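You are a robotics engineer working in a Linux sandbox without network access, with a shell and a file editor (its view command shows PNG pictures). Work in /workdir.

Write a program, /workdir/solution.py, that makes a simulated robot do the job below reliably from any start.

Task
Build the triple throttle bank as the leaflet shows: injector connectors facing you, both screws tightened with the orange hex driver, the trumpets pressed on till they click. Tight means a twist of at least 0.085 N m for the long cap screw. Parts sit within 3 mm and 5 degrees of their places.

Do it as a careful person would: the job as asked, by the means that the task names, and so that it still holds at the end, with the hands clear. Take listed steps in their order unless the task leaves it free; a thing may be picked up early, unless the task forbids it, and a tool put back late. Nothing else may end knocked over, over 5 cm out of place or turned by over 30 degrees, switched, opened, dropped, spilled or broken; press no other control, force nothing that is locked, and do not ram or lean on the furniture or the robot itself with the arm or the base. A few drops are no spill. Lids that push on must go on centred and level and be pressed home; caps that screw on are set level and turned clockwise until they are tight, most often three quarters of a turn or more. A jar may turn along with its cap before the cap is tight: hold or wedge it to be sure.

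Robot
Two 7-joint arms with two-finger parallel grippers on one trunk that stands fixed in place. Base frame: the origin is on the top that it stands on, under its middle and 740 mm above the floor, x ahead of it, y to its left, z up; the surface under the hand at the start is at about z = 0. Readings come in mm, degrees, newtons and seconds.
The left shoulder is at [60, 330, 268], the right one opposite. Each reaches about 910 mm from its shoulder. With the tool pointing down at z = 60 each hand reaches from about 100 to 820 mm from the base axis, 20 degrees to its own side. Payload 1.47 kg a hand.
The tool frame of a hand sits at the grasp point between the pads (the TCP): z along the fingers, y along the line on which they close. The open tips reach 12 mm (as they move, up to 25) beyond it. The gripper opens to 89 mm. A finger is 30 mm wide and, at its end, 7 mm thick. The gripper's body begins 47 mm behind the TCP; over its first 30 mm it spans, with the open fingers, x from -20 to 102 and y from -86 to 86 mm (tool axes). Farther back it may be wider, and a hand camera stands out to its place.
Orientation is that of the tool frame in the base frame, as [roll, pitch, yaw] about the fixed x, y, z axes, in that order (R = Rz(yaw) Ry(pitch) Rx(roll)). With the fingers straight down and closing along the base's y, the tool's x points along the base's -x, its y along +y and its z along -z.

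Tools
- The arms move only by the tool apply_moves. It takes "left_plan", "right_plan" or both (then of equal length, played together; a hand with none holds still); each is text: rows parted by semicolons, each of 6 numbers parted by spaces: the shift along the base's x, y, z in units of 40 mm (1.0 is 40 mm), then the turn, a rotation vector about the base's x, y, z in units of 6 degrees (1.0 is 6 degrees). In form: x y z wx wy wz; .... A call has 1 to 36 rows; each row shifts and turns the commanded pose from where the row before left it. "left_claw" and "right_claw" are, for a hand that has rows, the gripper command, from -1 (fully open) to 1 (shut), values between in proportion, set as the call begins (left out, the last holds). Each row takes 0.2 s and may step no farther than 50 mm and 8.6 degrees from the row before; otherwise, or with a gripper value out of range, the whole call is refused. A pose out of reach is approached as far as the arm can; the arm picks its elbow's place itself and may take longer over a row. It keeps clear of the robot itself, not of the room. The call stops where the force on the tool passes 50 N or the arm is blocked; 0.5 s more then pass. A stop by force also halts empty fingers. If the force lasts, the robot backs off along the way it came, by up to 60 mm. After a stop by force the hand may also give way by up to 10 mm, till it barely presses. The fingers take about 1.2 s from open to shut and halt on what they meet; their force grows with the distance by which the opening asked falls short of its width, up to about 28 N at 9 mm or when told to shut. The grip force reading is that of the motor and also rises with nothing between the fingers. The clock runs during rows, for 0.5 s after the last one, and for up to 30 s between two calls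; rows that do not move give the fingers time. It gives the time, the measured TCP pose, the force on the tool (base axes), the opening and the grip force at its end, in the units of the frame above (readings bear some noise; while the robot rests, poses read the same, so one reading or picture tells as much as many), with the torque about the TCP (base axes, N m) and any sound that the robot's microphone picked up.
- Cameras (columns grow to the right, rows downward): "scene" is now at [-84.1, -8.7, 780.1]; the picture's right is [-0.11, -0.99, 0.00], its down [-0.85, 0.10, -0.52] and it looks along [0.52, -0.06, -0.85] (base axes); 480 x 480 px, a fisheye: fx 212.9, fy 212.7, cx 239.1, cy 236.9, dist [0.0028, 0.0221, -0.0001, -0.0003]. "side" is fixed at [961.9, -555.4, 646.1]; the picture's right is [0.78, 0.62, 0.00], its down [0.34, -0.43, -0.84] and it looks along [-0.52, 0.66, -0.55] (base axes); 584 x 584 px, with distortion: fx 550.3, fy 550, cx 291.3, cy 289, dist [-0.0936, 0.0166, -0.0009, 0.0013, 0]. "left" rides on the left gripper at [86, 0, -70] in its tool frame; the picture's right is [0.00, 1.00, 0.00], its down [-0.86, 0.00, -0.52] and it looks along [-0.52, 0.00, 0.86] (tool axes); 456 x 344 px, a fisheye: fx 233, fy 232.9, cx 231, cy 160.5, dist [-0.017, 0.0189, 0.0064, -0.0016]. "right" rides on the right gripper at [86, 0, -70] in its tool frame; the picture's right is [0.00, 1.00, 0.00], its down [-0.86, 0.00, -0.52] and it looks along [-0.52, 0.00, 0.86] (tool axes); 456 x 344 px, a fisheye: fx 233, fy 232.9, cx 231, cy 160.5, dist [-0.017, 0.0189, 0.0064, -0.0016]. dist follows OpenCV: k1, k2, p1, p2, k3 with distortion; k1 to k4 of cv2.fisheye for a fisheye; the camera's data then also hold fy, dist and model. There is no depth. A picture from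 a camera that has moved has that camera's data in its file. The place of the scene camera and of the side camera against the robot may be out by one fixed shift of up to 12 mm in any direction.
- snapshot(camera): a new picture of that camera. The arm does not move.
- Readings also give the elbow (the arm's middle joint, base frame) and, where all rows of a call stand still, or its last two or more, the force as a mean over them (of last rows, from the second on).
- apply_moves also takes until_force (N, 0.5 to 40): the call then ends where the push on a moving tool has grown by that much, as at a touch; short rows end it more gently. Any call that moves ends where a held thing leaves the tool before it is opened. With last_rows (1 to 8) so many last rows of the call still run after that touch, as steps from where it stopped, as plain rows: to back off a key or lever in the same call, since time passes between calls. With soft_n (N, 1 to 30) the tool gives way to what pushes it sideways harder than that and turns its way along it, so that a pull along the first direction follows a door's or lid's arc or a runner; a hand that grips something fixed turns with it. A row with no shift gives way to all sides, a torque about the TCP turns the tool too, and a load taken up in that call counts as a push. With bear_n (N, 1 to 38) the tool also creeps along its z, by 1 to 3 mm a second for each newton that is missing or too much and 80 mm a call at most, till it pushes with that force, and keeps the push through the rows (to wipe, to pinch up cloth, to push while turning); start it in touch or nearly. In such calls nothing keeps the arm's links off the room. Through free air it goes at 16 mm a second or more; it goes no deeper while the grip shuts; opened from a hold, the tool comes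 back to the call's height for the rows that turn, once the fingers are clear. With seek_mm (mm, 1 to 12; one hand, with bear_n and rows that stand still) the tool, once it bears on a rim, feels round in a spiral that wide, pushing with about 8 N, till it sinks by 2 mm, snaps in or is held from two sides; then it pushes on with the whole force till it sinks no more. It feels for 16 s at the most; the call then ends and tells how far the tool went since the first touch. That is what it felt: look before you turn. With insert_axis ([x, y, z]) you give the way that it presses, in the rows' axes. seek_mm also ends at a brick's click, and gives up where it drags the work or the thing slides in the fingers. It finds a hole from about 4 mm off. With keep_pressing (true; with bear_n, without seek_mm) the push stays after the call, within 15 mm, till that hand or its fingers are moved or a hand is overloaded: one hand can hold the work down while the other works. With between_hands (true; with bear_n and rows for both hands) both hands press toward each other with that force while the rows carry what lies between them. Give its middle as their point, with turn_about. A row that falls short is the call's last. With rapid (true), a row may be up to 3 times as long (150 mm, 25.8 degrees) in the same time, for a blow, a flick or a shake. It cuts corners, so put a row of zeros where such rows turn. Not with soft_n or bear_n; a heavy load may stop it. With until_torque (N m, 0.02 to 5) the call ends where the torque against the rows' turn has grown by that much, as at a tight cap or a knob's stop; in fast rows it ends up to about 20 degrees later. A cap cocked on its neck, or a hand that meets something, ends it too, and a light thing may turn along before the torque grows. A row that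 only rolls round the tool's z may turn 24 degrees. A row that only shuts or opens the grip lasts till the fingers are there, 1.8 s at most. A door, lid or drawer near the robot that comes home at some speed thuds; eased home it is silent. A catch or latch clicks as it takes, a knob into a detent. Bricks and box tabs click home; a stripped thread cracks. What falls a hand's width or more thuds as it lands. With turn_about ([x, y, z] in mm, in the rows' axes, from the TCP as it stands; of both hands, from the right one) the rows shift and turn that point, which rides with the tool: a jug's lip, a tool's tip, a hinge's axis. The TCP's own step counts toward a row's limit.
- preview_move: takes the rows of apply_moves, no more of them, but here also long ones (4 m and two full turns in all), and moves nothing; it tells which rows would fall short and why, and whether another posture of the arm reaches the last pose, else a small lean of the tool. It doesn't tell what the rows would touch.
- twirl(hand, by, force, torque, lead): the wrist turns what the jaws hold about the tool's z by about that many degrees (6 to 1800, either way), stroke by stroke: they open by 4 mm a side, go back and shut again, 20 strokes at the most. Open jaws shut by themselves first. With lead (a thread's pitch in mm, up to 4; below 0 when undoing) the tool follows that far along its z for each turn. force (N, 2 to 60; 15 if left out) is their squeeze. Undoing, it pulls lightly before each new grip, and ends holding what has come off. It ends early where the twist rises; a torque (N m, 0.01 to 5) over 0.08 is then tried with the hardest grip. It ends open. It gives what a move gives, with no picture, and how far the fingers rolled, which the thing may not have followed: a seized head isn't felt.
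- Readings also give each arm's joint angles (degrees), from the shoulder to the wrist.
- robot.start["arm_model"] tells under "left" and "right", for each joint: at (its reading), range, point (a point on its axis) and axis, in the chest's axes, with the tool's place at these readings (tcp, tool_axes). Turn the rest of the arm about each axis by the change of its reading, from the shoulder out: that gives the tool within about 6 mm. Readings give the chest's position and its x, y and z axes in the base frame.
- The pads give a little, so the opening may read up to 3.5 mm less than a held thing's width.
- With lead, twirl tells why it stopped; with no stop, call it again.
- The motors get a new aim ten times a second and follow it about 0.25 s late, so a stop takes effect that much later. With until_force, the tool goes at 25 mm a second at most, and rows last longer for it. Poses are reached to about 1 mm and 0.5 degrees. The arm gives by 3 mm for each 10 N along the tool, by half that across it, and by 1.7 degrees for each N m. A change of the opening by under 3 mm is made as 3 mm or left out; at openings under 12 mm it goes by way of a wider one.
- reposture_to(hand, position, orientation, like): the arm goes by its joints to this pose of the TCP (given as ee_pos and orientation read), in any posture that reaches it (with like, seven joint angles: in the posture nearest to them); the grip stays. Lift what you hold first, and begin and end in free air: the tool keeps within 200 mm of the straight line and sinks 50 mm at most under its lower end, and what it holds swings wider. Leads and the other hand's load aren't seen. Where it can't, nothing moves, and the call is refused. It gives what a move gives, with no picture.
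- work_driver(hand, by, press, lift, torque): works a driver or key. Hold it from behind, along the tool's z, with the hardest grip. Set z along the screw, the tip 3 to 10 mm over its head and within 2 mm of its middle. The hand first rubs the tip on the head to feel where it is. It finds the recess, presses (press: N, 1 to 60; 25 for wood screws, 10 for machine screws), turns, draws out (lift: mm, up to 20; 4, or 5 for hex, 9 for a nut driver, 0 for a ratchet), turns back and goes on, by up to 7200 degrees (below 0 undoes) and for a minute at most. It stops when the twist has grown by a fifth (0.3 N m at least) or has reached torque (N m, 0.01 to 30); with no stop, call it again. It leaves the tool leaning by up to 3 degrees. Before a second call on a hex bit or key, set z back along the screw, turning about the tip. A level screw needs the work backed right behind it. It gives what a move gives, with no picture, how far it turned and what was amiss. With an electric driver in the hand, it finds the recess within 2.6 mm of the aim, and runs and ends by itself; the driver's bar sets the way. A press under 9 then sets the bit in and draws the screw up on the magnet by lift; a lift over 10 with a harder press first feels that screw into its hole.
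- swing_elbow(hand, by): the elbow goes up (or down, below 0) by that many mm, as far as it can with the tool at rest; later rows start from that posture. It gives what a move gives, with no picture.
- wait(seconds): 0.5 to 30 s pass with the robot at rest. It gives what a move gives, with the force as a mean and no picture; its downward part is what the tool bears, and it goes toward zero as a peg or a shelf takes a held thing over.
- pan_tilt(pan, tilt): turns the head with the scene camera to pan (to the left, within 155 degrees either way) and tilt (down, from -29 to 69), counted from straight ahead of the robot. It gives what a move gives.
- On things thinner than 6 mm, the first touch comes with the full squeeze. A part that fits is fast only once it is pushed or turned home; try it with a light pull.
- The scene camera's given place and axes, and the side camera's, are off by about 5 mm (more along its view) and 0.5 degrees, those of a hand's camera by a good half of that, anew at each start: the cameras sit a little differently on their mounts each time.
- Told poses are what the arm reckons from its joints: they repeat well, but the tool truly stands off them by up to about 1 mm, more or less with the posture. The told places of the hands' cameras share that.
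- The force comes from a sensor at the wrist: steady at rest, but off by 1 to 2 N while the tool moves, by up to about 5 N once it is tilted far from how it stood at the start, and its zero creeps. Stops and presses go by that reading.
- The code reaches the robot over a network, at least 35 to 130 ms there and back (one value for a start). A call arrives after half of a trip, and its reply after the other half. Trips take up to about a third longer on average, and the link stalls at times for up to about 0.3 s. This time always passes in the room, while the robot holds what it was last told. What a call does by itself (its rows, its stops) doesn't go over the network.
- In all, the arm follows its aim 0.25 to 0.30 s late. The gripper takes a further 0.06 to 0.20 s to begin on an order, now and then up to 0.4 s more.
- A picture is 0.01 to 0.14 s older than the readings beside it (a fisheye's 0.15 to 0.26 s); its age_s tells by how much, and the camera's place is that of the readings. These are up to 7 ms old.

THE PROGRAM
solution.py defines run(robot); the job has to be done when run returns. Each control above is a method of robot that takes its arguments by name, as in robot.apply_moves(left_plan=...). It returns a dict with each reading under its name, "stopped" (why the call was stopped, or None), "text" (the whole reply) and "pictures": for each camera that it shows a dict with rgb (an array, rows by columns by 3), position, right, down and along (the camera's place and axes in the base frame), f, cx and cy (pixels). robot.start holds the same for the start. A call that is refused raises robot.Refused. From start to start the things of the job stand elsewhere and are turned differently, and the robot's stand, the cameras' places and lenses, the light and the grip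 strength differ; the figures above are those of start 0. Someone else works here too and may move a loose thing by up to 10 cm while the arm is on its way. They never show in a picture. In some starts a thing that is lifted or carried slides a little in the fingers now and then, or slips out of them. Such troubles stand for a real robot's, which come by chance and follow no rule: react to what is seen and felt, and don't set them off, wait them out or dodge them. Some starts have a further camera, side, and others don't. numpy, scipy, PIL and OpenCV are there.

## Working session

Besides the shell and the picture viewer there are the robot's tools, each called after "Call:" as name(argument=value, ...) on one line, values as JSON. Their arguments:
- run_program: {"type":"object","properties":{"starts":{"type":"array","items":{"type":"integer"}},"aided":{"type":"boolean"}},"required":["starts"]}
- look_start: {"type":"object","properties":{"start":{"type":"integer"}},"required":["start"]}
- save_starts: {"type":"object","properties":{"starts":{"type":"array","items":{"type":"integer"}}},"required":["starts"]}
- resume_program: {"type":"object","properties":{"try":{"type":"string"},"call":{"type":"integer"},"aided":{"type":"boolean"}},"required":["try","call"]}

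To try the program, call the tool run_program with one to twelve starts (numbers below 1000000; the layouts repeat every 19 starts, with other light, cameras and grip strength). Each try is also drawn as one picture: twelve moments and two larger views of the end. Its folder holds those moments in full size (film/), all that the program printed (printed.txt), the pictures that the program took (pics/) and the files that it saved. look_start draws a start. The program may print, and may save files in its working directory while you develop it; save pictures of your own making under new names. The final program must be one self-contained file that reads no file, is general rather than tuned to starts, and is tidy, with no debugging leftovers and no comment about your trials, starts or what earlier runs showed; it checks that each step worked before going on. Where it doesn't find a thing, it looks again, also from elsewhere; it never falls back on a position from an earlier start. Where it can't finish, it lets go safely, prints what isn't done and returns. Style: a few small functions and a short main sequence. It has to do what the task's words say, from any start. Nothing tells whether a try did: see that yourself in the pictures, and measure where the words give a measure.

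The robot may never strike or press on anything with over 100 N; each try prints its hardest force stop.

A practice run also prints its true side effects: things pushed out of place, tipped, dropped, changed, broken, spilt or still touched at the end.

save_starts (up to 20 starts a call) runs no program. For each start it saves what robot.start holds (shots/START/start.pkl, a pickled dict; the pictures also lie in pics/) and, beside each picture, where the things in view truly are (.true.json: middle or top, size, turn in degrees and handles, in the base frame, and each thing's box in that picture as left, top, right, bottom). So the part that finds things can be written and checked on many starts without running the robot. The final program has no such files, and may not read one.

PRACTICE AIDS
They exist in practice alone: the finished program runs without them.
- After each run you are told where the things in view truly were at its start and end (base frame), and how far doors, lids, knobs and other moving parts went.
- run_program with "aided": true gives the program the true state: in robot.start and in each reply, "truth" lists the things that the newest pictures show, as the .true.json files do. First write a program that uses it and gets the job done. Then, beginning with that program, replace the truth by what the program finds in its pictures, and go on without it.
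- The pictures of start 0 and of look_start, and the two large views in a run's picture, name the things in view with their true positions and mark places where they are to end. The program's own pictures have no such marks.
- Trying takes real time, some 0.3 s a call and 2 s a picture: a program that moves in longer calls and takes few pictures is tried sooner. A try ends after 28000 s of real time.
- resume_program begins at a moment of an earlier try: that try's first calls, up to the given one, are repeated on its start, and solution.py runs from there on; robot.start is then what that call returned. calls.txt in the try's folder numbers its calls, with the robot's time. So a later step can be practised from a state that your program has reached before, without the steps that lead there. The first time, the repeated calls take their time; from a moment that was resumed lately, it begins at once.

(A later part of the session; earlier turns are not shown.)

```bash
cd /workdir; cat src/d_search.py src/e_arm.py; cat dev/ed.py; ls runs 2>/dev/null | tail -5; ls | head -50
```

```text
# ---------------------------------------------------------------- finding things on the bench

CELL = 2.0
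GRID = np.stack(np.meshgrid(np.arange(100, 700, CELL), np.arange(-660, 660, CELL), indexing="ij"), -1)


def flatten(view, image, z):
    """A picture laid out on the grid at the height z."""
    return sample(image * view.clear, view.project(np.dstack([GRID, np.full(GRID.shape[:2], z)])))


def best_pose(layers, headings):
    """The place and heading at which the spots of all layers score highest."""
    best = (-np.inf, None)
    for a in headings:
        score = sum(np.roll(image, -np.rint(apply(pose(rz=a), [*spot, 0])[:2] / CELL).astype(int), (0, 1))
                    for image, spots in layers for spot in spots)
        at = np.unravel_index(score.argmax(), score.shape)
        best = max(best, (score[at], pose(*GRID[at], rz=a)), key=lambda b: b[0])
    return best


def ring_response(flat, rings):
    """How strongly the grid shows rings of (radius, weight) round each cell."""
    distance = CELL * np.hypot(*np.mgrid[-14:15, -14:15])
    bands = [(abs(distance - r) < 1.6, weight) for r, weight in rings]
    return cv2.filter2D(flat, -1, sum(weight * band / band.sum() for band, weight in bands))


def fit_body(views, T, freedom=(9, 9, 0, 0, 0, 3), **options):
    return fit(views, lambda view, T: BODY_EDGES, "grey", T, freedom, **options)


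def find_body(views):
    """The throttle body, known by the bright rims of its bores, seats and posts."""
    found = []
    for view in views:
        grey, layers = view.channel("grey") * view.mask("grey"), []
        for z, r, spots in ((83.5, 18.6, BORES), (49, 14, SEATS), (66, 9.5, POSTS)):
            response = ring_response(flatten(view, grey, z), ((r, 1), (r - 6, -0.5), (r + 6, -0.5)))
            layers.append((np.minimum(cv2.dilate(response, np.ones((2, 2))), 40), spots))
        score, T = best_pose(layers, range(0, 360, 3))
        found.append((score, *fit_body([view], T, reach=3)))
    score, T, share = max(found, key=lambda f: f[0] * f[2])
    return T if share > 0.45 else None


def find_leaflet(views, bare):
    """The leaflet, known by its white front edge and the bare bench round it."""
    white = sum(flatten(view, view.mask("grey") & (view.channel("grey") > 110), 0) for view in views)
    inside = np.float32(np.minimum(white, 1) - 2 * bare)
    front, side = np.linspace(-204, 204, 14), np.linspace(-20, 90, 4)
    layers = [(inside, [(91, y) for y in front] + list(product(side, (-205, 205)))),
              (np.float32(bare), [(101, y) for y in front] + list(product(side, (-215, 215))))]
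    layers = [(cv2.blur(image, (4, 4)), spots) for image, spots in layers]
    rough = heading(best_pose(layers, range(-60, 61, 4))[1])
    score, T = best_pose(layers, rough + np.arange(-3, 3.1))
    return T if score > 22 else None


def on_bench(view, blob, body):
    """Whether a patch is wholly in view and borders on the bare bench or the front of the body's base."""
    near = (cv2.dilate(np.uint8(blob), np.ones((13, 13))) > 0) & ~blob
    ground = view.mask("bench") | view.draw([block((-24, 45), (-154, 150), [PLATE])], body)
    return view.clear[near].mean() > 0.9 and ground[near].mean() > 0.2


def find_screws(views, spots):
    """The screws among the spots: from every side a head shows a dark recess in a bright ring."""
    def shade(view, r):
        return sample(view.channel("grey"), view.project(spots[:, None] + circle(r, 0, n=8))).mean(1) + 9

    contrast, screws = np.min([np.log(shade(view, 4) / shade(view, 1.2)) for view in views], 0), []
    while contrast.max() > 0.25:
        head = spots[contrast.argmax()]
        contrast[norm(spots - head, axis=1) < 12] = 0
        screws.append(fit_part(views, Part(SCREW, pose(*head) @ pose(z=-SCREW.height)), (1, 1, 0, 0, 0, 0), reach=3))
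    return [screw for screw in screws if screw.score > 0.4]


# ---------------------------------------------------------------- the arms

CAMERA_MOUNT = np.array([86.2, 0, -70])
JOINT_RANGES = [(-120, 120), (-65, 65), (-110, 110), (0, 172), (-90, 90), (12, 140), (-166, 166)]
ELBOW_LIMIT = -88  # a sign hangs behind the robot
STAGE = 45  # with a load the robot declines wider swings of a joint, or takes ways of its own


def down(x, y, z, yaw=0, lean=0):
    """A tool pose with the fingers down; with lean they point away from the camera's side."""
    return pose(x, y, z, rz=yaw) @ pose(rx=180) @ pose(ry=-lean)


def raised(T, by):
    return pose(z=by) @ T


def gap_to_boxes(points, boxes):
    low, high = np.transpose(boxes, (2, 0, 1))[:, :, None]
    beyond = np.maximum(low - points, points - high)
    return (norm(np.maximum(beyond, 0), axis=2) + np.minimum(beyond.max(2), 0)).min(initial=99)


def gap_to_rod(points, a, b, radius):
    along = np.clip((points - a) @ (b - a) / ((b - a) @ (b - a)), 0, 1)
    return norm(points - a - along[:, None] * (b - a), axis=1).min(initial=999) - radius


class Arm:
    def __init__(self, cell, name):
        self.cell, self.name, self.side = cell, name, 1 if name == "left" else -1
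        model, chest = cell.reply["arm_model"][name], pose(*cell.reply["chest position"])
        chest[:3, :3] = np.transpose(cell.reply["chest axes"])
        self.angles0, self.tool0 = np.array(model["at"]), chest @ pose(*model["tcp"])
        self.tool0[:3, :3] = chest[:3, :3] @ np.transpose(model["tool_axes"])
        self.points0 = apply(chest, model["point"])
        self.axes0 = model["axis"] @ chest[:3, :3].T / norm(model["axis"], axis=1, keepdims=True)
        self.lens_fix, self.offsets = np.eye(4), []
        self.body = self.held = None

    def read(self, what):
        return np.array(self.cell.reply[f"{self.name}_{what}"], float)

    @property
    def width(self):
        return float(self.read("width"))

    @property
    def tool(self):
        """The tool's pose, in the frame of the camera's readings."""
        T = pose(*(self.read("ee_pos") - np.mean(self.offsets or [0], 0)))
        T[:3, :3] = Rotation.from_euler("xyz", self.read("orientation"), degrees=True).as_matrix()
        return T

    @property
    def load(self):
        """The box round the held part, in tool axes."""
        if self.held is None:
            return []
        points = apply(self.held.pose, self.held.kind.corners)
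        return [np.c_[points.min(0), points.max(0)]]

    @property
    def carried(self):
        """The held part, in the base frame."""
        return self.held._replace(pose=self.tool @ self.held.pose)

    @property
    def pads(self):
        """The tool's axes where the pads touch the held part."""
        return self.tool @ pose(*apply(self.held.pose, (0, 0, self.held.kind.grip.tips + 6)))

    def azimuth(self, T):
        x, y, _ = place(T) - self.points0[1]
        return np.degrees(np.arctan2(y, x))

    def joints(self, angles):
        """The tool's pose and each joint's point and axis."""
        T, points, axes = np.eye(4), [], []
        for point, axis, angle in zip(self.points0, self.axes0, angles - self.angles0):
            points.append(apply(T, point))
            axes.append(T[:3, :3] @ axis)
            turn = pose(0, 0, 0, *axis * angle)
            turn[:3, 3] = point - apply(turn, point)
            T = T @ turn
        return T @ self.tool0, np.array(points), np.array(axes)

    def solve(self, tool, first):
        """The joint angles for a tool pose with the first joint given, if there are any."""
        inward = -self.side * self.azimuth(tool)
        q = np.array([first, 0, inward - first, 125, 0, 55, inward + self.side * heading(tool)])
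        for _ in range(25):
            T, points, axes = self.joints(q)
            error = np.r_[(place(tool) - place(T)) / 5, turn_between(T, tool)]
            if abs(error).max() < 0.03:
                return wrap(q) if all(low < a < high for a, (low, high) in zip(wrap(q), JOINT_RANGES)) else None
            J = np.c_[np.radians(np.cross(axes, place(T) - points)) / 5, axes][1:].T
            step = np.linalg.solve(J.T @ J + 1e-3 * np.eye(6), J.T @ error)
            q[1:] += step * min(1, 25 / abs(step).max())
        return None

    def hand_room(self, tool, width=None):
        """The gap to the things on the bench, of the hand as it is or of the bare hand at an opening."""
        points = apply(inv(tool), self.cell.obstacles)
        points = points[norm(points - (0, 0, -50), axis=1) < 230]
        return gap_to_boxes(points, hand_boxes(width) if width else hand_boxes(self.width) + self.load)

    def link_room(self, angles):
        """The gap between the arm's links and the tall things round it."""
        tool, p, a = self.joints(angles)
        housing = p[1] - 78 * self.side * a[1]
        rods = [(p[1], housing, 54), (housing, housing + 0.45 * (p[2] - housing), 62),
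                (p[1], p[2], 52), (p[3], p[4], 56), (p[4] - 45 * a[5], p[4] + 45 * a[5], 48),
                (p[4], apply(tool, (0, 0, -240)), 48)]
        tall = self.cell.obstacles[self.cell.obstacles[:, 2] > 110]
        behind = p[3, 0] - 60 * abs(a[3, 0]) - ELBOW_LIMIT
        return min(behind, *(gap_to_rod(tall, *rod) for rod in rods))

    def posture(self, tool):
        """The usual joint angles for a tool pose, or others that leave the links more room."""
        least = 55 if self.held and self.held.kind is DRIVER else 30  # driving swings the shoulder inward
        usual, best = max(least, -0.6 * self.side * self.azimuth(tool)), (4, None)
        for first in usual + np.array([0, 15, -15, 30, -30, 50, -50]):
            q = self.solve(tool, first)
            if q is not None:
                best = max(best, (self.link_room(q), q), key=lambda b: b[0])
            if best[0] > 18:
                break
        return best[1]

    def way_room(self, way):
        """The least gap on a way by the joints, its two ends apart."""
        stops = np.vstack([np.linspace(a, b, 3 + int(abs(b - a).max() / 3))
                           for a, b in zip(way, way[1:])])
        tools = [self.joints(q)[0] for q in stops]
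        low = 55 + max([box[2][1] for box in self.load], default=25)
        gaps = [min(self.hand_room(T), self.link_room(q) + 5, T[2, 3] - low) for T, q in zip(tools, stops)]
        for end in (0, -1):
            gaps[:] = [max(g, 20) if g > min(gaps[end], 8) - 1 and norm(place(T) - place(tools[end])) < 40
                       else g for g, T in zip(gaps, tools)]
        return min(gaps)

    def routes(self, goal):
        yield [goal]
        for z in (150, 200, 260, 340):
            start, end = ([raised(T, z - T[2, 3])] * int(z > T[2, 3] + 10) for T in (self.tool, goal))
            yield start + end + [goal]
            yield start + [down(420, 330 * self.side, z)] + end + [goal]
        for x, y in ((60, 60), (80, 0), (60, -60)):  # out from under something
            yield [pose(x, y, 20) @ self.tool, down(420, 330 * self.side, 200), raised(goal, 40), goal]

    def way_to(self, goal):
        """The joint angles along the first route to a pose that is well clear of everything, if any is."""
        best = (2, None)
        for route in self.routes(goal):
            way = [self.read("joint angles"), *map(self.posture, route)]
            if all(q is not None for q in way):
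                best = highest([best, (self.way_room(way), way)])
            if best[0] > 17:
                break
        return best[1]

    def travel(self, goal):
        way = self.way_to(goal)
        if way is None:
            raise Trouble(f"the {self.name} hand has no free way to {place(goal).round()}")
        for a, b in zip(way, way[1:]):
            stages = 1 + int(abs(b - a).max() / STAGE) * bool(self.held)
            for q in np.linspace(a, b, 1 + stages)[1:]:
                self.reposture(q)

    def reposture(self, angles):
        T = self.joints(angles)[0]
        orientation = Rotation.from_matrix(T[:3, :3]).as_euler("xyz", degrees=True)
        if self.cell.call("reposture_to", hand=self.name, position=place(T).tolist(),
                          orientation=orientation.tolist(), like=angles.tolist()):
            raise Trouble(self.cell.reply["stopped"])

    def move(self, goal, step=30, **options):
        """Goes straight to a pose; tells why it stopped, if it did."""
        shift, turn = place(goal) - place(self.tool), turn_between(self.tool, goal)
        turn[abs(turn) < 0.3] = 0
        rows = min(36, 1 + int(max(norm(shift) / step, norm(turn) / 8)))
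        row = " ".join(f"{v:.5f}" for v in np.r_[shift / 40, turn / 6] / rows)
        return self.cell.call("apply_moves", **{f"{self.name}_plan": ";".join([row] * rows)}, **options)

    def settle(self, goal):
        """Goes gently to a pose and makes up for what it falls short by."""
        for share in (1, 0.7, 0.5, 0.4, 0.4):
            error = place(goal) - place(self.tool)
            if norm(error * (1, 1, 0.3)) < 0.45 and norm(turn_between(self.tool, goal)) < 0.6:
                return
            stopped = self.move(pose(*(share - 1) * error) @ goal, 5, until_force=8)
            if stopped or norm(self.read("contact_force")) > 12:
                raise Trouble(f"the {self.name} hand met something")

    def lower(self, by, force, step=2):
        """Goes down till it pushes with that force; tells whether it did."""
        return bool(self.move(raised(self.tool, -by), step, until_force=force))

    def push(self, force):
        """Pushes straight down and eases off; the aim leans toward the shoulder, as the arm gives outward."""
        way = apply(pose(rz=self.azimuth(self.tool)), (-0.35, 0, -1)) / 1.55
        self.lower(10, 3, 1)
        self.move(pose(*way * (force + 6)) @ self.tool, 1.2, until_force=force - 2)
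        self.move(pose(*way * -self.read("contact_force")[2]) @ self.tool, 3)

    def rise(self, by, step=15):
        self.move(raised(self.tool, by), step)

    def grip(self, width):
        claw = float(np.clip(1 - width / 44.5, -1, 1))
        self.cell.call("apply_moves", **{f"{self.name}_plan": "0 0 0 0 0 0", f"{self.name}_claw": claw})

    def look(self):
        self.cell.call("wait", seconds=0.5)
        picture = self.cell.robot.snapshot(camera=self.name)["pictures"][self.name]
        self.offsets.append(self.read("ee_pos") + self.tool[:3, :3] @ CAMERA_MOUNT - picture["position"])
        return View(picture, self)

    def view_pose(self, point, yaw, distance, lean=0):
        """The tool pose from which the camera sees a point from nearly above."""
        T = down(0, 0, 0, yaw, lean)
        return pose(*(point - apply(T, CAMERA_MOUNT + distance * np.array([-0.3, 0, 0.95])))) @ T

    def park(self):
        goal = down(420, 470 * self.side, 320)
        if norm(place(goal) - place(self.tool)) > 10:
            self.travel(goal)


A,B,C,D,E,F,G,H=['/workdir/src/'+n+'.py' for n in 'a_geometry b_things c_vision d_search e_arm f_cell g_handling h_steps'.split()]
def sub(f,a,b):
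    s=open(f).read(); assert s.count(a)==1,(f,a,s.count(a)); open(f,'w').write(s.replace(a,b))
def span(f,a,b,new):
    s=open(f).read(); i=s.index(a); j=s.index(b,i) if b else len(s); open(f,'w').write(s[:i]+new+s[j:])
064_start72
064_start73
064_start74
064_start75
065_start76
dev
my
pics
runs
shots
solution.py
src
src_026
src_034
src_035
src_036
src_048
src_050
src_053
src_054
src_061
src_064
start0
trace.txt
```

View /workdir/start0/pics/000_side.png

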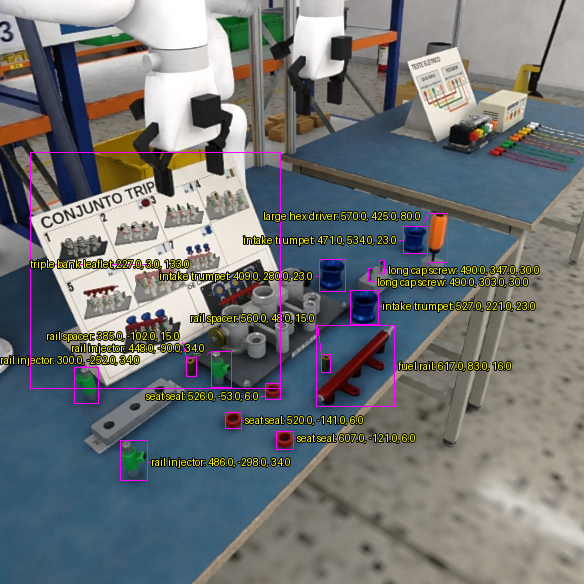

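```bash
cd /workdir; ls runs/065_start76 | head -20; cat runs/065_start76/printed.txt; cat dev/dry.py; ls dev my | head -150
```

```text
calls.txt
film
film.png
pics
printed.txt
solution.py
Trouble: the spacer is not in its place.
Trouble: the driver slipped out of the fingers.
Trouble: no driver was found.
Trouble: no driver was found.
Trouble: no driver was found.
Trouble: no driver was found.
Trouble: no driver was found.
Trouble: no driver was found.
Trouble: no driver was found.
Trouble: no driver was found.
Trouble: no driver was found.
Not done: putting the driver back, setting the connectors straight, the trumpets, finding every part in its place at the end
"""Kinematic dry run: no pictures, perfect knowledge; reports planning troubles and least gaps."""
import sys; sys.path.insert(0,'/workdir/dev')
from reach import *
class Fake:
    class Refused(Exception): pass
    def __init__(s,c): s.c=c; s.r=dict(c.reply,stopped=None); c.robot=s; s.min=dict(link=(99,0),j6=(99,0)); s.tag=''; s.n=0
    def set(s,a,q):
        T=a.joints(q)[0]; s.r=dict(s.r); s.r[a.name+'_joint angles']=q; s.r[a.name+'_ee_pos']=place(T)
        s.r[a.name+'_orientation']=Rotation.from_matrix(T[:3,:3]).as_euler('xyz',degrees=True)
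        for k,v in (('link',a.link_room(q)),('j6',abs(q[5]))): s.min[k]=min(s.min[k],(round(v),s.tag))
    def reposture_to(s,hand,like,**k): s.n+=1; s.set(s.c.arms[hand=='left'],np.array(like)); return s.r
    def wait(s,**k): return s.r
    def apply_moves(s,**k):
        a=s.c.arms['left_plan' in k]; s.r=dict(s.r)
        if a.name+'_claw' in k:
            w=44.5*(1-k[a.name+'_claw']); s.r[a.name+'_width']=w if w>0 else s.width; return s.r
        d=np.array([[float(x) for x in r.split()] for r in k[a.name+'_plan'].split(';')]).sum(0)
        G=pose(*(place(a.tool)+40*d[:3]),*6*d[3:]); G[:3,:3]=G[:3,:3]@a.tool[:3,:3]; q=a.read('joint angles')
        for _ in range(40):
            T,p,ax=a.joints(q); e=np.r_[(place(G)-place(T))/5,turn_between(T,G)]
            if abs(e).max()<0.01: break
            J=np.c_[np.radians(np.cross(ax,place(T)-p))/5,ax].T; st=np.linalg.pinv(J)@e; q=q+st*min(1,4/abs(st).max()); q[3]=min(q[3],175)
        if abs(e).max()>0.3: print('   SHORT',s.tag,e)
        s.set(a,q); return s.r
class V:
    def __init__(s,a): s.tool=a.tool
    def coverage(s,p): return 1
sol.Arm.look=lambda a: V(a)
sol.fit_part=lambda views,part,*a,**k: part
sol.body_seen=lambda arm,view: arm.body
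sol.connector_shows=lambda *a: True
sol.check_hold=lambda arm: V(arm)
sol.seen_at=lambda arm,kind,home: pose(z=-1)
sol.feel_in=lambda arm,tool,*a: (arm.move(tool))
sol.Arm.push=lambda a,f: setattr(a.cell,'sounds','snap')
sol.Arm.lower=lambda a,*k: a.rise(-14)
sol.drive=lambda a: True; sol.twist=lambda a: 1
sol.face_connector=lambda cell,at: (reach_for(cell,(at[0]+29,at[1],73),26).rise(60))
sol.STEPS[:]=[(w,p,[getattr(sol,f.__name__,f) for f in fs]) for w,p,fs in sol.STEPS[1:]]
_forget=sol.Cell.forget; _take=sol.take
def forget(c,p): c.last=p; _forget(c,p)
sol.Cell.forget=forget
sol.Cell.note=lambda c,v,w=None: (c.parts.append(c.last._replace(score=1)),c.update_obstacles())
def take(arm,part,hold):
    R=arm.cell.robot; R.width=part.kind.grip.width; R.tag=f'{part.kind.name}{place(part.pose)[:2].astype(int)}h{heading(part.pose):.0f}l{slant(part.pose@hold):.0f}'; R.takes.append(R.tag); _take(arm,part,hold)
sol.take=take
sol.Cell.searches=lambda c,k: iter([None])
def fresh(s):
    c=cell_of(s); R=Fake(c); R.takes=[]; c.reply=R.r
    for a in c.arms: R.set(a,a.posture(down(420,470*a.side,320)))
    c.reply=R.r; return c,R
def jitter(c,rng,by):
    for i,p in enumerate(c.parts):
        if p.kind.sunk: continue
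        for _ in range(50):
            T=pose(*rng.uniform(-by,by,2))@p.pose@pose(rz=rng.uniform(-180,180)*(1 if p.kind is not RAIL else 0.1))
            c.update_obstacles(without=p); P=apply(T,p.kind.corners)
            low=c.obstacles[c.obstacles[:,2]<60]
            if min(norm(low[:,:2]-q[:2],axis=1).min() for q in P[::7])>14 and not c.taken(P,10).any() and norm(abs(place(T))[:2]-(60,330))>140 and abs(T[1,3])<580 and T[0,3]<650:
                c.parts[i]=p._replace(pose=T); break
    c.update_obstacles()
def go(c,R,label):
    try:
        for w,places,steps in sol.STEPS:
            for at in places:
                for st in steps: R.tag=st.__name__; st(c,at)
        sol.withdraw(c,None); res='ok'
    except Trouble as e: res=f'!!! {R.tag}: {e}'
    print(label,res,R.min,'takes',len(R.takes),flush=True)
if __name__=='__main__':
    by=float(sys.argv[1])
    for s in map(int,sys.argv[2:]) if sys.argv[2:] else range(19):
        c,R=fresh(s%19)
        if by: jitter(c,np.random.default_rng(s),by)
        go(c,R,s)
dev:
__pycache__
aud.py
build.py
cases.pkl
cm.py
conn.py
cov.py
crop.py
dbg1.py
dbg2.py
drops.py
drv.py
drv2.py
drv3.py
drvcases.pkl
dry.py
e1.py
e2.py
e3.py
e4.py
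e5.py
e60.py
e61.py
e62.py
e63.py
e64.py
e65.py
ed.py
exp.py
ext.py
final.py
fitbody.py
hole.py
hole2.py
jumps.py
kin.py
lands.py
lay.py
lint.py
lying.py
mont.py
moved.py
off.py
orient.py
pecks.py
pl.py
pm.py
reach.py
reach2.py
rec.py
recog.py
redo.py
seals.py
seat.py
sh.sh
shoulder.py
show.py
slips.py
sm.sh
sol.py
spy.py
sw.py
t1.py
t10.py
t11.py
t12.py
t13.py
t14.py
t15.py
t16.py
t17.py
t18.py
t19.py
t2.py
t20.py
t21.py
t22.py
t23.py
t24.py
t25.py
t26.py
t27.py
t28.py
t29.py
t3.py
t30.py
t31.py
t32.py
t33.py
t34.py
t35.py
t36.py
t37.py
t38.py
t39.py
t4.py
t40.py
t41.py
t42.py
t43.py
t44.py
t5.py
t6.py
t7.py
t8.py
t9.py
tr.sh
vis.py
wrapper.py
wrapper_drop.py
xlib.py

my:
a.png
b.png
c.png
c003.pkl
cr.png
drv.png
exp_pecks.py
exp_skip.py
leaf.png
m0.png
m1.png
m10.png
m15.png
m2.png
m3.png
m54.png
m55.png
out.png
pm57.png
pm59.png
pm61.png
pm65.png
seal_press.png
sol_062.py
t23.png
t24.png
t25.png
t26.png
t27.png
t29.png
t37.png
t41.png
t42.png
t44.png
t45.png
t47.png
```

```bash
cd /workdir; cat dev/off.py; cat dev/redo.py; cat dev/reach.py | head -50; grep -n "class Trouble" -A8 src/a_geometry.py src/b_things.py; cat dev/wrapper.py
```

```text
import sys,pickle; sys.path.insert(0,'/workdir/dev')
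import build
from sol import *
from mont import mont
from lay import things
np.set_printoptions(precision=1,suppress=True,linewidth=170)
def load(f): return pickle.load(open(f,'rb'))
class FakeArm:
    def __init__(s): s.lens_fix=np.eye(4)
def views(f):
    arms={'left':FakeArm(),'right':FakeArm()}; out=[]
    for d in load(f):
        h=d['cam']
        if h not in arms: continue
        a=arms[h]; a.tool=pose(*d[h+'_pos']); a.tool[:3,:3]=d[h+'_R']; a.width=d[h+'_w']
        v=View(d,a); v.tag=d['tag']; v.hand=h; out.append(v)
    return out
def show(v,pts=None,scale=4,gain=1.5,pad=14,box=None):
    im=cv2.resize(np.clip(v.rgb*gain,0,255).astype(np.uint8),None,fx=scale,fy=scale,interpolation=cv2.INTER_CUBIC)
    if pts is not None and len(pts):
        uv=v.project(pts)
        for u,w in (uv+.5)*scale-.5: cv2.circle(im,(int(round(u)),int(round(w))),1,(255,255,0),-1)
        if box is None: box=np.r_[np.maximum(uv.min(0)-pad,0),uv.max(0)+pad].astype(int)
    if box is not None and len(box): im=im[box[1]*scale:box[3]*scale,box[0]*scale:box[2]*scale]
    return im
from rec import Replay,Done
import sol
def replay(run,fn=None,stop=None):
    r=Replay(f'/workdir/runs/{run}/calls.pkl',stop); V=[]; c=Cell(r); old=Arm.look
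    def look(s):
        v=old(s); v.i=r.i; v.hand=s.name; V.append(v); return v
    Arm.look=look
    try: (fn or Cell.survey)(c)
    except Done: pass
    finally: Arm.look=old
    return c,V
def closeups(f):
    out={}
    for name,p,h,tool,pic,fix in load(f):
        a=FakeArm(); a.lens_fix=fix; a.tool=tool; a.width=88.7
        out.setdefault(name,(p,[]))[1].append(View(pic,a))
    return out
import glob,functools
@functools.lru_cache(4)
def runlog(run):
    d=sorted(glob.glob(f'/workdir/runs/{run}*'))[0]
    return load(d+'/calls.pkl'),load(d+'/cell.pkl')
def view_at(run,i):
    L,c=runlog(run); h=L[i][1]['camera']; a=c.arms[h=='left']
    j=i
    while h+'_ee_pos' not in L[j][2]: j-=1
    c.reply=L[j][2]; return View(L[i][2]['pictures'][h],a)
def truth_at(run,i,name,near=None):
    L,c=runlog(run); v=view_at(run,i); near=place(v.tool)[:2] if near is None else near
    return min([t for t in L[i][2]['truth'] if name in t['name']],key=lambda t:norm(np.array(t['centre'][:2])-near))
def overlay(v,p,scale=5,**k): return show(v,apply(p.pose,p.kind.edges(v,p.pose).mean(1)),scale,**k)
def cell_at(run,i=None):
    L,c=runlog(run); K={(k.name,k.frame.round(1).tobytes()):k for b in vars(sol).values() if isinstance(b,Kind) for k in [b,*b.fallen]}
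    fix=lambda p: p and p._replace(kind=K[p.kind.name,p.kind.frame.round(1).tobytes()])
    c.parts=[fix(p) for p in c.parts]; c.built=[fix(p) for p in c.built]
    for a in c.arms: a.held=fix(a.held)
    if i: c.reply=L[i][2]
    c.update_obstacles(); return c
from moved import *
bad=[b for f in ('/tmp/mv_a.pkl','/tmp/mv_b.pkl') for b in load(f)]
_r=sol.Arm.settle; used=[]
def settle(a,g): used.append((round(heading(g)),round(np.degrees(np.arcsin(-g[2,0]))),round(np.degrees(np.arcsin(-g[2,1]))))); _r(a,g)
sol.Arm.settle=settle
for s,i,T,log in bad[int(sys.argv[1])::2]:
    c,p=setup(s,i,T); used.clear(); t=time.time(); new=chain(c,p)
    print(s,p.kind.name,place(T)[:2].astype(int),'was',log[-1][:3],new,used,c.robot.min,f'{time.time()-t:.0f}s',flush=True)
import sys; sys.path.insert(0,'/workdir/dev')
from off import *
import time
K={k.name:k for k in vars(sol).values() if isinstance(k,Kind)}
class R: pass
def part_of(t):
    n=t['name'].split()[-1]
    if n not in K: return None
    T=pose(*t['centre'][:2],4 if K[n].sunk else 0,rz=t['yaw']-90+(30 if n=='driver' else 0))
    return Part(K[n],T@pose(*{'injector':(-7,0),'rail':(-11,-11.5)}.get(n,(0,0))))
def cell_of(s):
    r=R(); r.start=load(f'/workdir/shots/{s}/start.pkl'); c=Cell(r); T=things(s)
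    y0=[t for t in T if 'driver' in t['name']][0]['centre'][1]-350
    c.body=pose(450,y0); L=[t for t in T if 'leaflet' in t['name']][0]; c.leaflet=pose(*L['centre'][:2],rz=L['yaw']-90)
    c.fixtures=[Fixture(pose(450+x,y0+y,rz=90),np.array(sz)) for x,y,sz in ((120,350,(64,40)),(39,250,(106,44)),(-64,-299,(172,46)))]
    c.parts=[p for p in map(part_of,T) if p]; c.update_obstacles()
    for a in c.arms: a.body=c.body
    return c
if __name__=='__main__':
  for s in range(19):
    c=cell_of(s); o=[]
    for k in (SEAL,INJECTOR,SPACER,RAIL,SCREW,DRIVER,TRUMPET):
        for p in [p for p in c.parts if p.kind is k]:
            a=c.arms[int(p.pose[1,3]>0)]
            try:
                T,f=plan_grasp(a,p); T=p.pose@T; c.update_obstacles(without=p); room=a.hand_room(T,k.grip.width+12); c.update_obstacles()
                if not f or room<5: o.append(f'{k.name}{place(p.pose)[:2].astype(int)} h{heading(T):.0f} l{slant(T):.0f} r{room:.0f}')
            except Trouble as e: o.append('!!!'+str(e))
        c.parts=[p for p in c.parts if p.kind is not k or k is DRIVER]; c.update_obstacles()
    print(s,'; '.join(o),flush=True)
src/a_geometry.py:17:class Trouble(Exception):
src/a_geometry.py-18-    """A step that did not work."""
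src/a_geometry.py-19-
src/a_geometry.py-20-
src/a_geometry.py-21-class Dropped(Trouble):
src/a_geometry.py-22-    """The held part has left the hand."""
src/a_geometry.py-23-
src/a_geometry.py-24-
src/a_geometry.py-25-# ---------------------------------------------------------------- geometry
import sys; sys.path.insert(0,'/workdir/dev')
import sol, spy
def run(robot): spy.guarded(spy.install(robot), sol.run)
```

```bash
cd /workdir; cat src/a_geometry.py src/b_things.py
```

```text
"""Builds the triple throttle bank: seals, injectors, spacers, rail, screws, trumpets.

Poses are 4 x 4 matrices in the base frame; lengths are in mm, angles in degrees.
"""
from collections import namedtuple
from contextlib import contextmanager, suppress
from copy import copy
from itertools import product

import cv2
import numpy as np
from numpy.linalg import inv, norm
from scipy.spatial.distance import cdist
from scipy.spatial.transform import Rotation


class Trouble(Exception):
    """A step that did not work."""


class Dropped(Trouble):
    """The held part has left the hand."""


# ---------------------------------------------------------------- geometry

def pose(x=0, y=0, z=0, rx=0, ry=0, rz=0):
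    """A shift and a turn (as a rotation vector)."""
    T = np.eye(4)
    T[:3, :3] = cv2.Rodrigues(np.radians([float(rx), ry, rz]))[0]
    T[:3, 3] = x, y, z
    return T


def apply(T, points):
    return np.asarray(points, float) @ T[:3, :3].T + T[:3, 3]


def place(T):
    return T[:3, 3]


def heading(T):
    return np.degrees(np.arctan2(T[1, 0], T[0, 0]))


def slant(T):
    """How far a pose's z axis is from upright, either way up."""
    return np.degrees(np.arccos(min(1, abs(T[2, 2]))))


def turn_between(a, b):
    """The rotation vector, in base axes, that turns pose a into pose b."""
    return Rotation.from_matrix(b[:3, :3] @ a[:3, :3].T).as_rotvec(degrees=True)


def wrap(angle):
    return (angle + 180) % 360 - 180


def highest(scored):
    return max(scored, key=lambda entry: entry[0])


def circle(r, z, x=0, y=0, n=24):
    a = np.arange(n) * 2 * np.pi / n
    return np.c_[x + r * np.cos(a), y + r * np.sin(a), np.full(n, z)]


def tube(r, z0, z1, x=0, y=0, n=24):
    return np.vstack([circle(r, z0, x, y, n), circle(r, z1, x, y, n)])


def block(xs, ys, zs):
    return np.array(list(product(xs, ys, zs)), float)


def rim(r, z, x=0, y=0, bright_inside=True):
    """A round edge as pairs of points, with its brighter side to the left."""
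    points = circle(r, z, x, y, int(12 + 1.5 * r))[::1 if bright_inside else -1]
    return np.stack([points, np.roll(points, -1, 0)], 1)


# ---------------------------------------------------------------- the things

BENCH_RGB = np.array([54, 82, 100])
# The mix of R, G, B that brings a colour out, and its bounds in (log R/G, log B/G).
COLOURS = {
    "red": ((1, -1, 0), (0.4, -0.5), (9, 0.7)),
    "green": ((-0.4, 1, -0.6), (-9, -9), (-0.5, -0.25)),
    "brass": ((0.5, 0.5, -1), (-0.42, -9), (0.6, -0.12)),
    "blue": ((0, -1.2, 1), (-9, 0.42), (0.2, 9)),
    "orange": ((1, 0, -1), (0.3, -9), (9, -0.25)),
    "grey": ((0.33, 0.33, 0.33), (-0.16, -0.16), (0.16, 0.16)),
    "steel": ((1, 0, -1), (-0.28, -0.16), (0.16, 0.3)),
    "black": ((-0.6, -0.2, -0.2), None, None),
    "bench": (None, (-0.6, 0.03), (-0.2, 0.33)),
}

ANY_YAW = range(-180, 180, 15)
Part = namedtuple("Part", "kind pose score", defaults=[1])
# The finger tips' height on a part, its width, the opening asked, and the turns and shifts to choose from.
Grip = namedtuple("Grip", "tips width squeeze yaws shifts", defaults=(0, ANY_YAW, (0, -7, 7)))


class Kind:
    """A part's looks, as it stands upright, and how it is held.

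    solids are the convex pieces in its colour, and faint those that give no clear outline as it stands;
    front and back are pieces in other colours that show before and behind them; marks are the edges
    on its faces; sunk is how deep it stands in a holder.
    """

    def __init__(self, name, colour, grip, solids, front=(), back=(), faint=(), marks=(), headings=(0,), sunk=0):
        self.name, self.colour, self.grip, self.marks, self.sunk = name, colour, grip, marks, sunk
        self.solids, self.front, self.back, self.coloured = solids, front, back, [*solids, *faint]
        self.pieces = [*self.coloured, *front, *back]
        self.corners = np.vstack(self.pieces)
        self.height, self.span = self.corners[:, 2].max(), np.ptp(self.corners[:, :2], axis=0).max()
        self.rests = [pose(z=4 if sunk else 0, rz=a) for a in headings]
        self.round = len(headings) == 1
        self.freedom = (4, 4, 0, 0, 0, 0 if self.round else 8)
        self.standing, self.frame, self.poise, self.fallen = self, np.eye(4), np.eye(4), []

    def lies(self, at, height, width, tilt=90, roll=90, tips=1, arc=180, colour=None, poise=np.eye(4)):
        """Adds a way of lying, as a kind whose x runs toward the side that is to come up.

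        The point of the part that is given lies at a height over that kind's origin, where it is gripped;
        that x points within an arc either side of ahead. When it is stood up again, it is let go
        off its place by poise, and settles by itself.
        """
        frame = pose(z=height, ry=tilt) @ pose(rz=roll) @ pose(*np.negative(at))
        groups = [[apply(frame, piece) for piece in group] for group in (self.coloured, self.front, self.back)]
        kind = Kind(f"fallen {self.name}", colour or self.colour, Grip(tips, width, self.grip.squeeze), *groups,
                    headings=range(-arc, arc, 5 if max(self.span, self.height) > 100 else 15))
        kind.standing, kind.frame, kind.poise = self, frame, poise
        if self.span > 100:  # one end may rest on something
            kind.freedom = (4, 4, 3, 3, 0, 8)
        self.fallen.append(kind)

    def edges(self, view, T):
        return np.vstack([view.outline(self.solids, T, self.front), *self.marks])

    def sure_edges(self, view, T):
        """The edges that show whatever stands behind the part."""
        return np.vstack(self.marks) if self.marks and self.colour in ("brass", "grey") else self.edges(view, T)


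SEAL = Kind("seal", "red", Grip(3.5, 22, 20.5), [tube(12.5, 0, 12)])
CONNECTOR = pose(z=35.15, ry=-22)
INJECTOR = Kind("injector", "green", Grip(55, 12, yaws=range(-90, 91, 15)),
                [tube(9.85, 22.7, 50.5), apply(CONNECTOR, block((4, 23.5), (-5.9, 5.9), (-4.25, 4.25)))],
                [tube(5.8, 49.5, 68), apply(CONNECTOR, block((23.5, 23.6), (-4.5, 4.5), (-5.5, 2.75)))],
                [tube(8, 0, 20)], headings=range(0, 360, 20))
SPACER = Kind("spacer", "brass", Grip(14, 14.6), [tube(7.3, 0, 30)],
              marks=[rim(7.4, 29.7), rim(3.3, 29.7, bright_inside=False)])
RAIL = Kind("rail", "red", Grip(17, 18, 0, (-90, 90), range(-40, 41, 10)),
            [block((-8.4, 8.4), (y, y + 17), (15, 31.5)) for y in range(-102, 102, 17)]
            + [np.vstack([tube(8.7, 0, 5, 25, y), block([0], (y - 8.7, y + 8.7), (0, 5))]) for y in (-40, 40)],
            back=[tube(6, 17, 29, 0, y) for y in (-106, 112, 124)],
            faint=[tube(11, 0, 15, 0, y) for y in (-80, 0, 80)]
            + [block((0, 8), (y - 8, y + 8), (0, 15)) for y in (-40, 40)],
            marks=[rim(3.6, 4.5, 25, y, False) for y in (-40, 40)], headings=range(0, 360, 5))
SCREW = Kind("screw", "grey", Grip(42, 10, shifts=[-6]), [tube(3, 0, 28)], faint=[tube(3, 28, 45), tube(5, 45, 51)],
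             marks=[rim(2.9, 50.5, bright_inside=False)], sunk=26)
DRIVER = Kind("driver", "orange", Grip(89, 27, 0, range(-120, 181, 60), [0]),
              [np.vstack([circle(r, z, n=6) for r, z in ((8.2, 73), (15.5, 87), (15.5, 145.5), (13.5, 151))])],
              back=[tube(3, 0, 73)], marks=[rim(8.7, 151.6, bright_inside=False)],
              headings=range(0, 360, 40), sunk=50)
BIT = Kind("bit", "black", None, [tube(2.9, 0, 55)])
TRUMPET = Kind("trumpet", "blue", Grip(28, 53.6, shifts=[0]),
               [tube(24.2, 0, 13), tube(20, 13, 43), tube(26.8, 43.3, 46)])

SEAL.lies((0, 0, 8), 12.5, 22, arc=90, poise=pose(rx=15))
INJECTOR.lies((7, 0, 42), 9.85, 33, poise=pose(ry=-4))
INJECTOR.lies((7, 0, 42), 9.85, 33, roll=-90, poise=pose(ry=-4))
INJECTOR.lies((0, 0, 40), 21.8, 19.7, tilt=69, roll=0, tips=12, poise=pose(ry=-4))
SPACER.lies((0, 0, 25), 7.3, 14.6, arc=90)
RAIL.lies((13, 40, 4), 24, 17.4, tilt=94, roll=180, tips=24, poise=pose(ry=-18))
RAIL.lies((30, 40, 16.5), 15, 17.4, tilt=180, roll=180, tips=15)
SCREW.lies((0, 0, 48), 5, 10, tilt=87.5, colour="steel", poise=pose(z=13))
DRIVER.lies((0, 0, 105), 13.5, 30, poise=pose(z=13))
TRUMPET.lies((0, 0, 38), 26.5, 53.6, tilt=86.7, tips=8, poise=pose(rx=15))
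TRUMPET.lies((0, 0, 24), 22, 48.4, tilt=180, tips=22)

PLATE = 12  # the height of the body's base plate
SEATS = [(0, y) for y in (-80, 0, 80)]
POSTS = [(25, y) for y in (-40, 40)]
BORES = [(-50, y) for y in (-80, 0, 80)]
BODY_EDGES = np.vstack(
    [rim(16.6, 49, *at) for at in SEATS] + [rim(8.1, 44, *at, False) for at in SEATS]
    + [rim(11.6, 66, *at) for at in POSTS] + [rim(2.85, 59, *at, False) for at in POSTS]
    + [rim(20.55, 83.5, *at) for at in BORES] + [rim(16.7, 83.5, *at, False) for at in BORES])


def reach_of_tips(width):
    """How far the finger tips stand beyond the TCP at an opening."""
    return np.sqrt(55 ** 2 - (width / 2 - 8.9) ** 2) - 30


def finger_boxes(width):
    """The fingers and their links, in tool axes."""
    tip = reach_of_tips(width)
    return [((-x, x), sorted([side * width / 2, side * (width / 2 + thick)]), (-85, tip - short))
            for x, thick, short in ((15, 8, 0), (15, 14, 14), (15, 32, 48), (9, 56 - 0.11 * width, 60))
            for side in (-1, 1)]


def hand_boxes(width):
    """The fingers, the gripper's body and the camera, in tool axes."""
    return finger_boxes(width) + [((-30, 30), (-53, 53), (-90, -47)), ((-38, 38), (-53, 53), (-160, -90)),
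                                  ((-46, 46), (-46, 46), (-250, -150)),
                                  ((-63, 0), (-20, 20), (-140, -83)), ((0, 104), (-18, 18), (-150, -68))]
```

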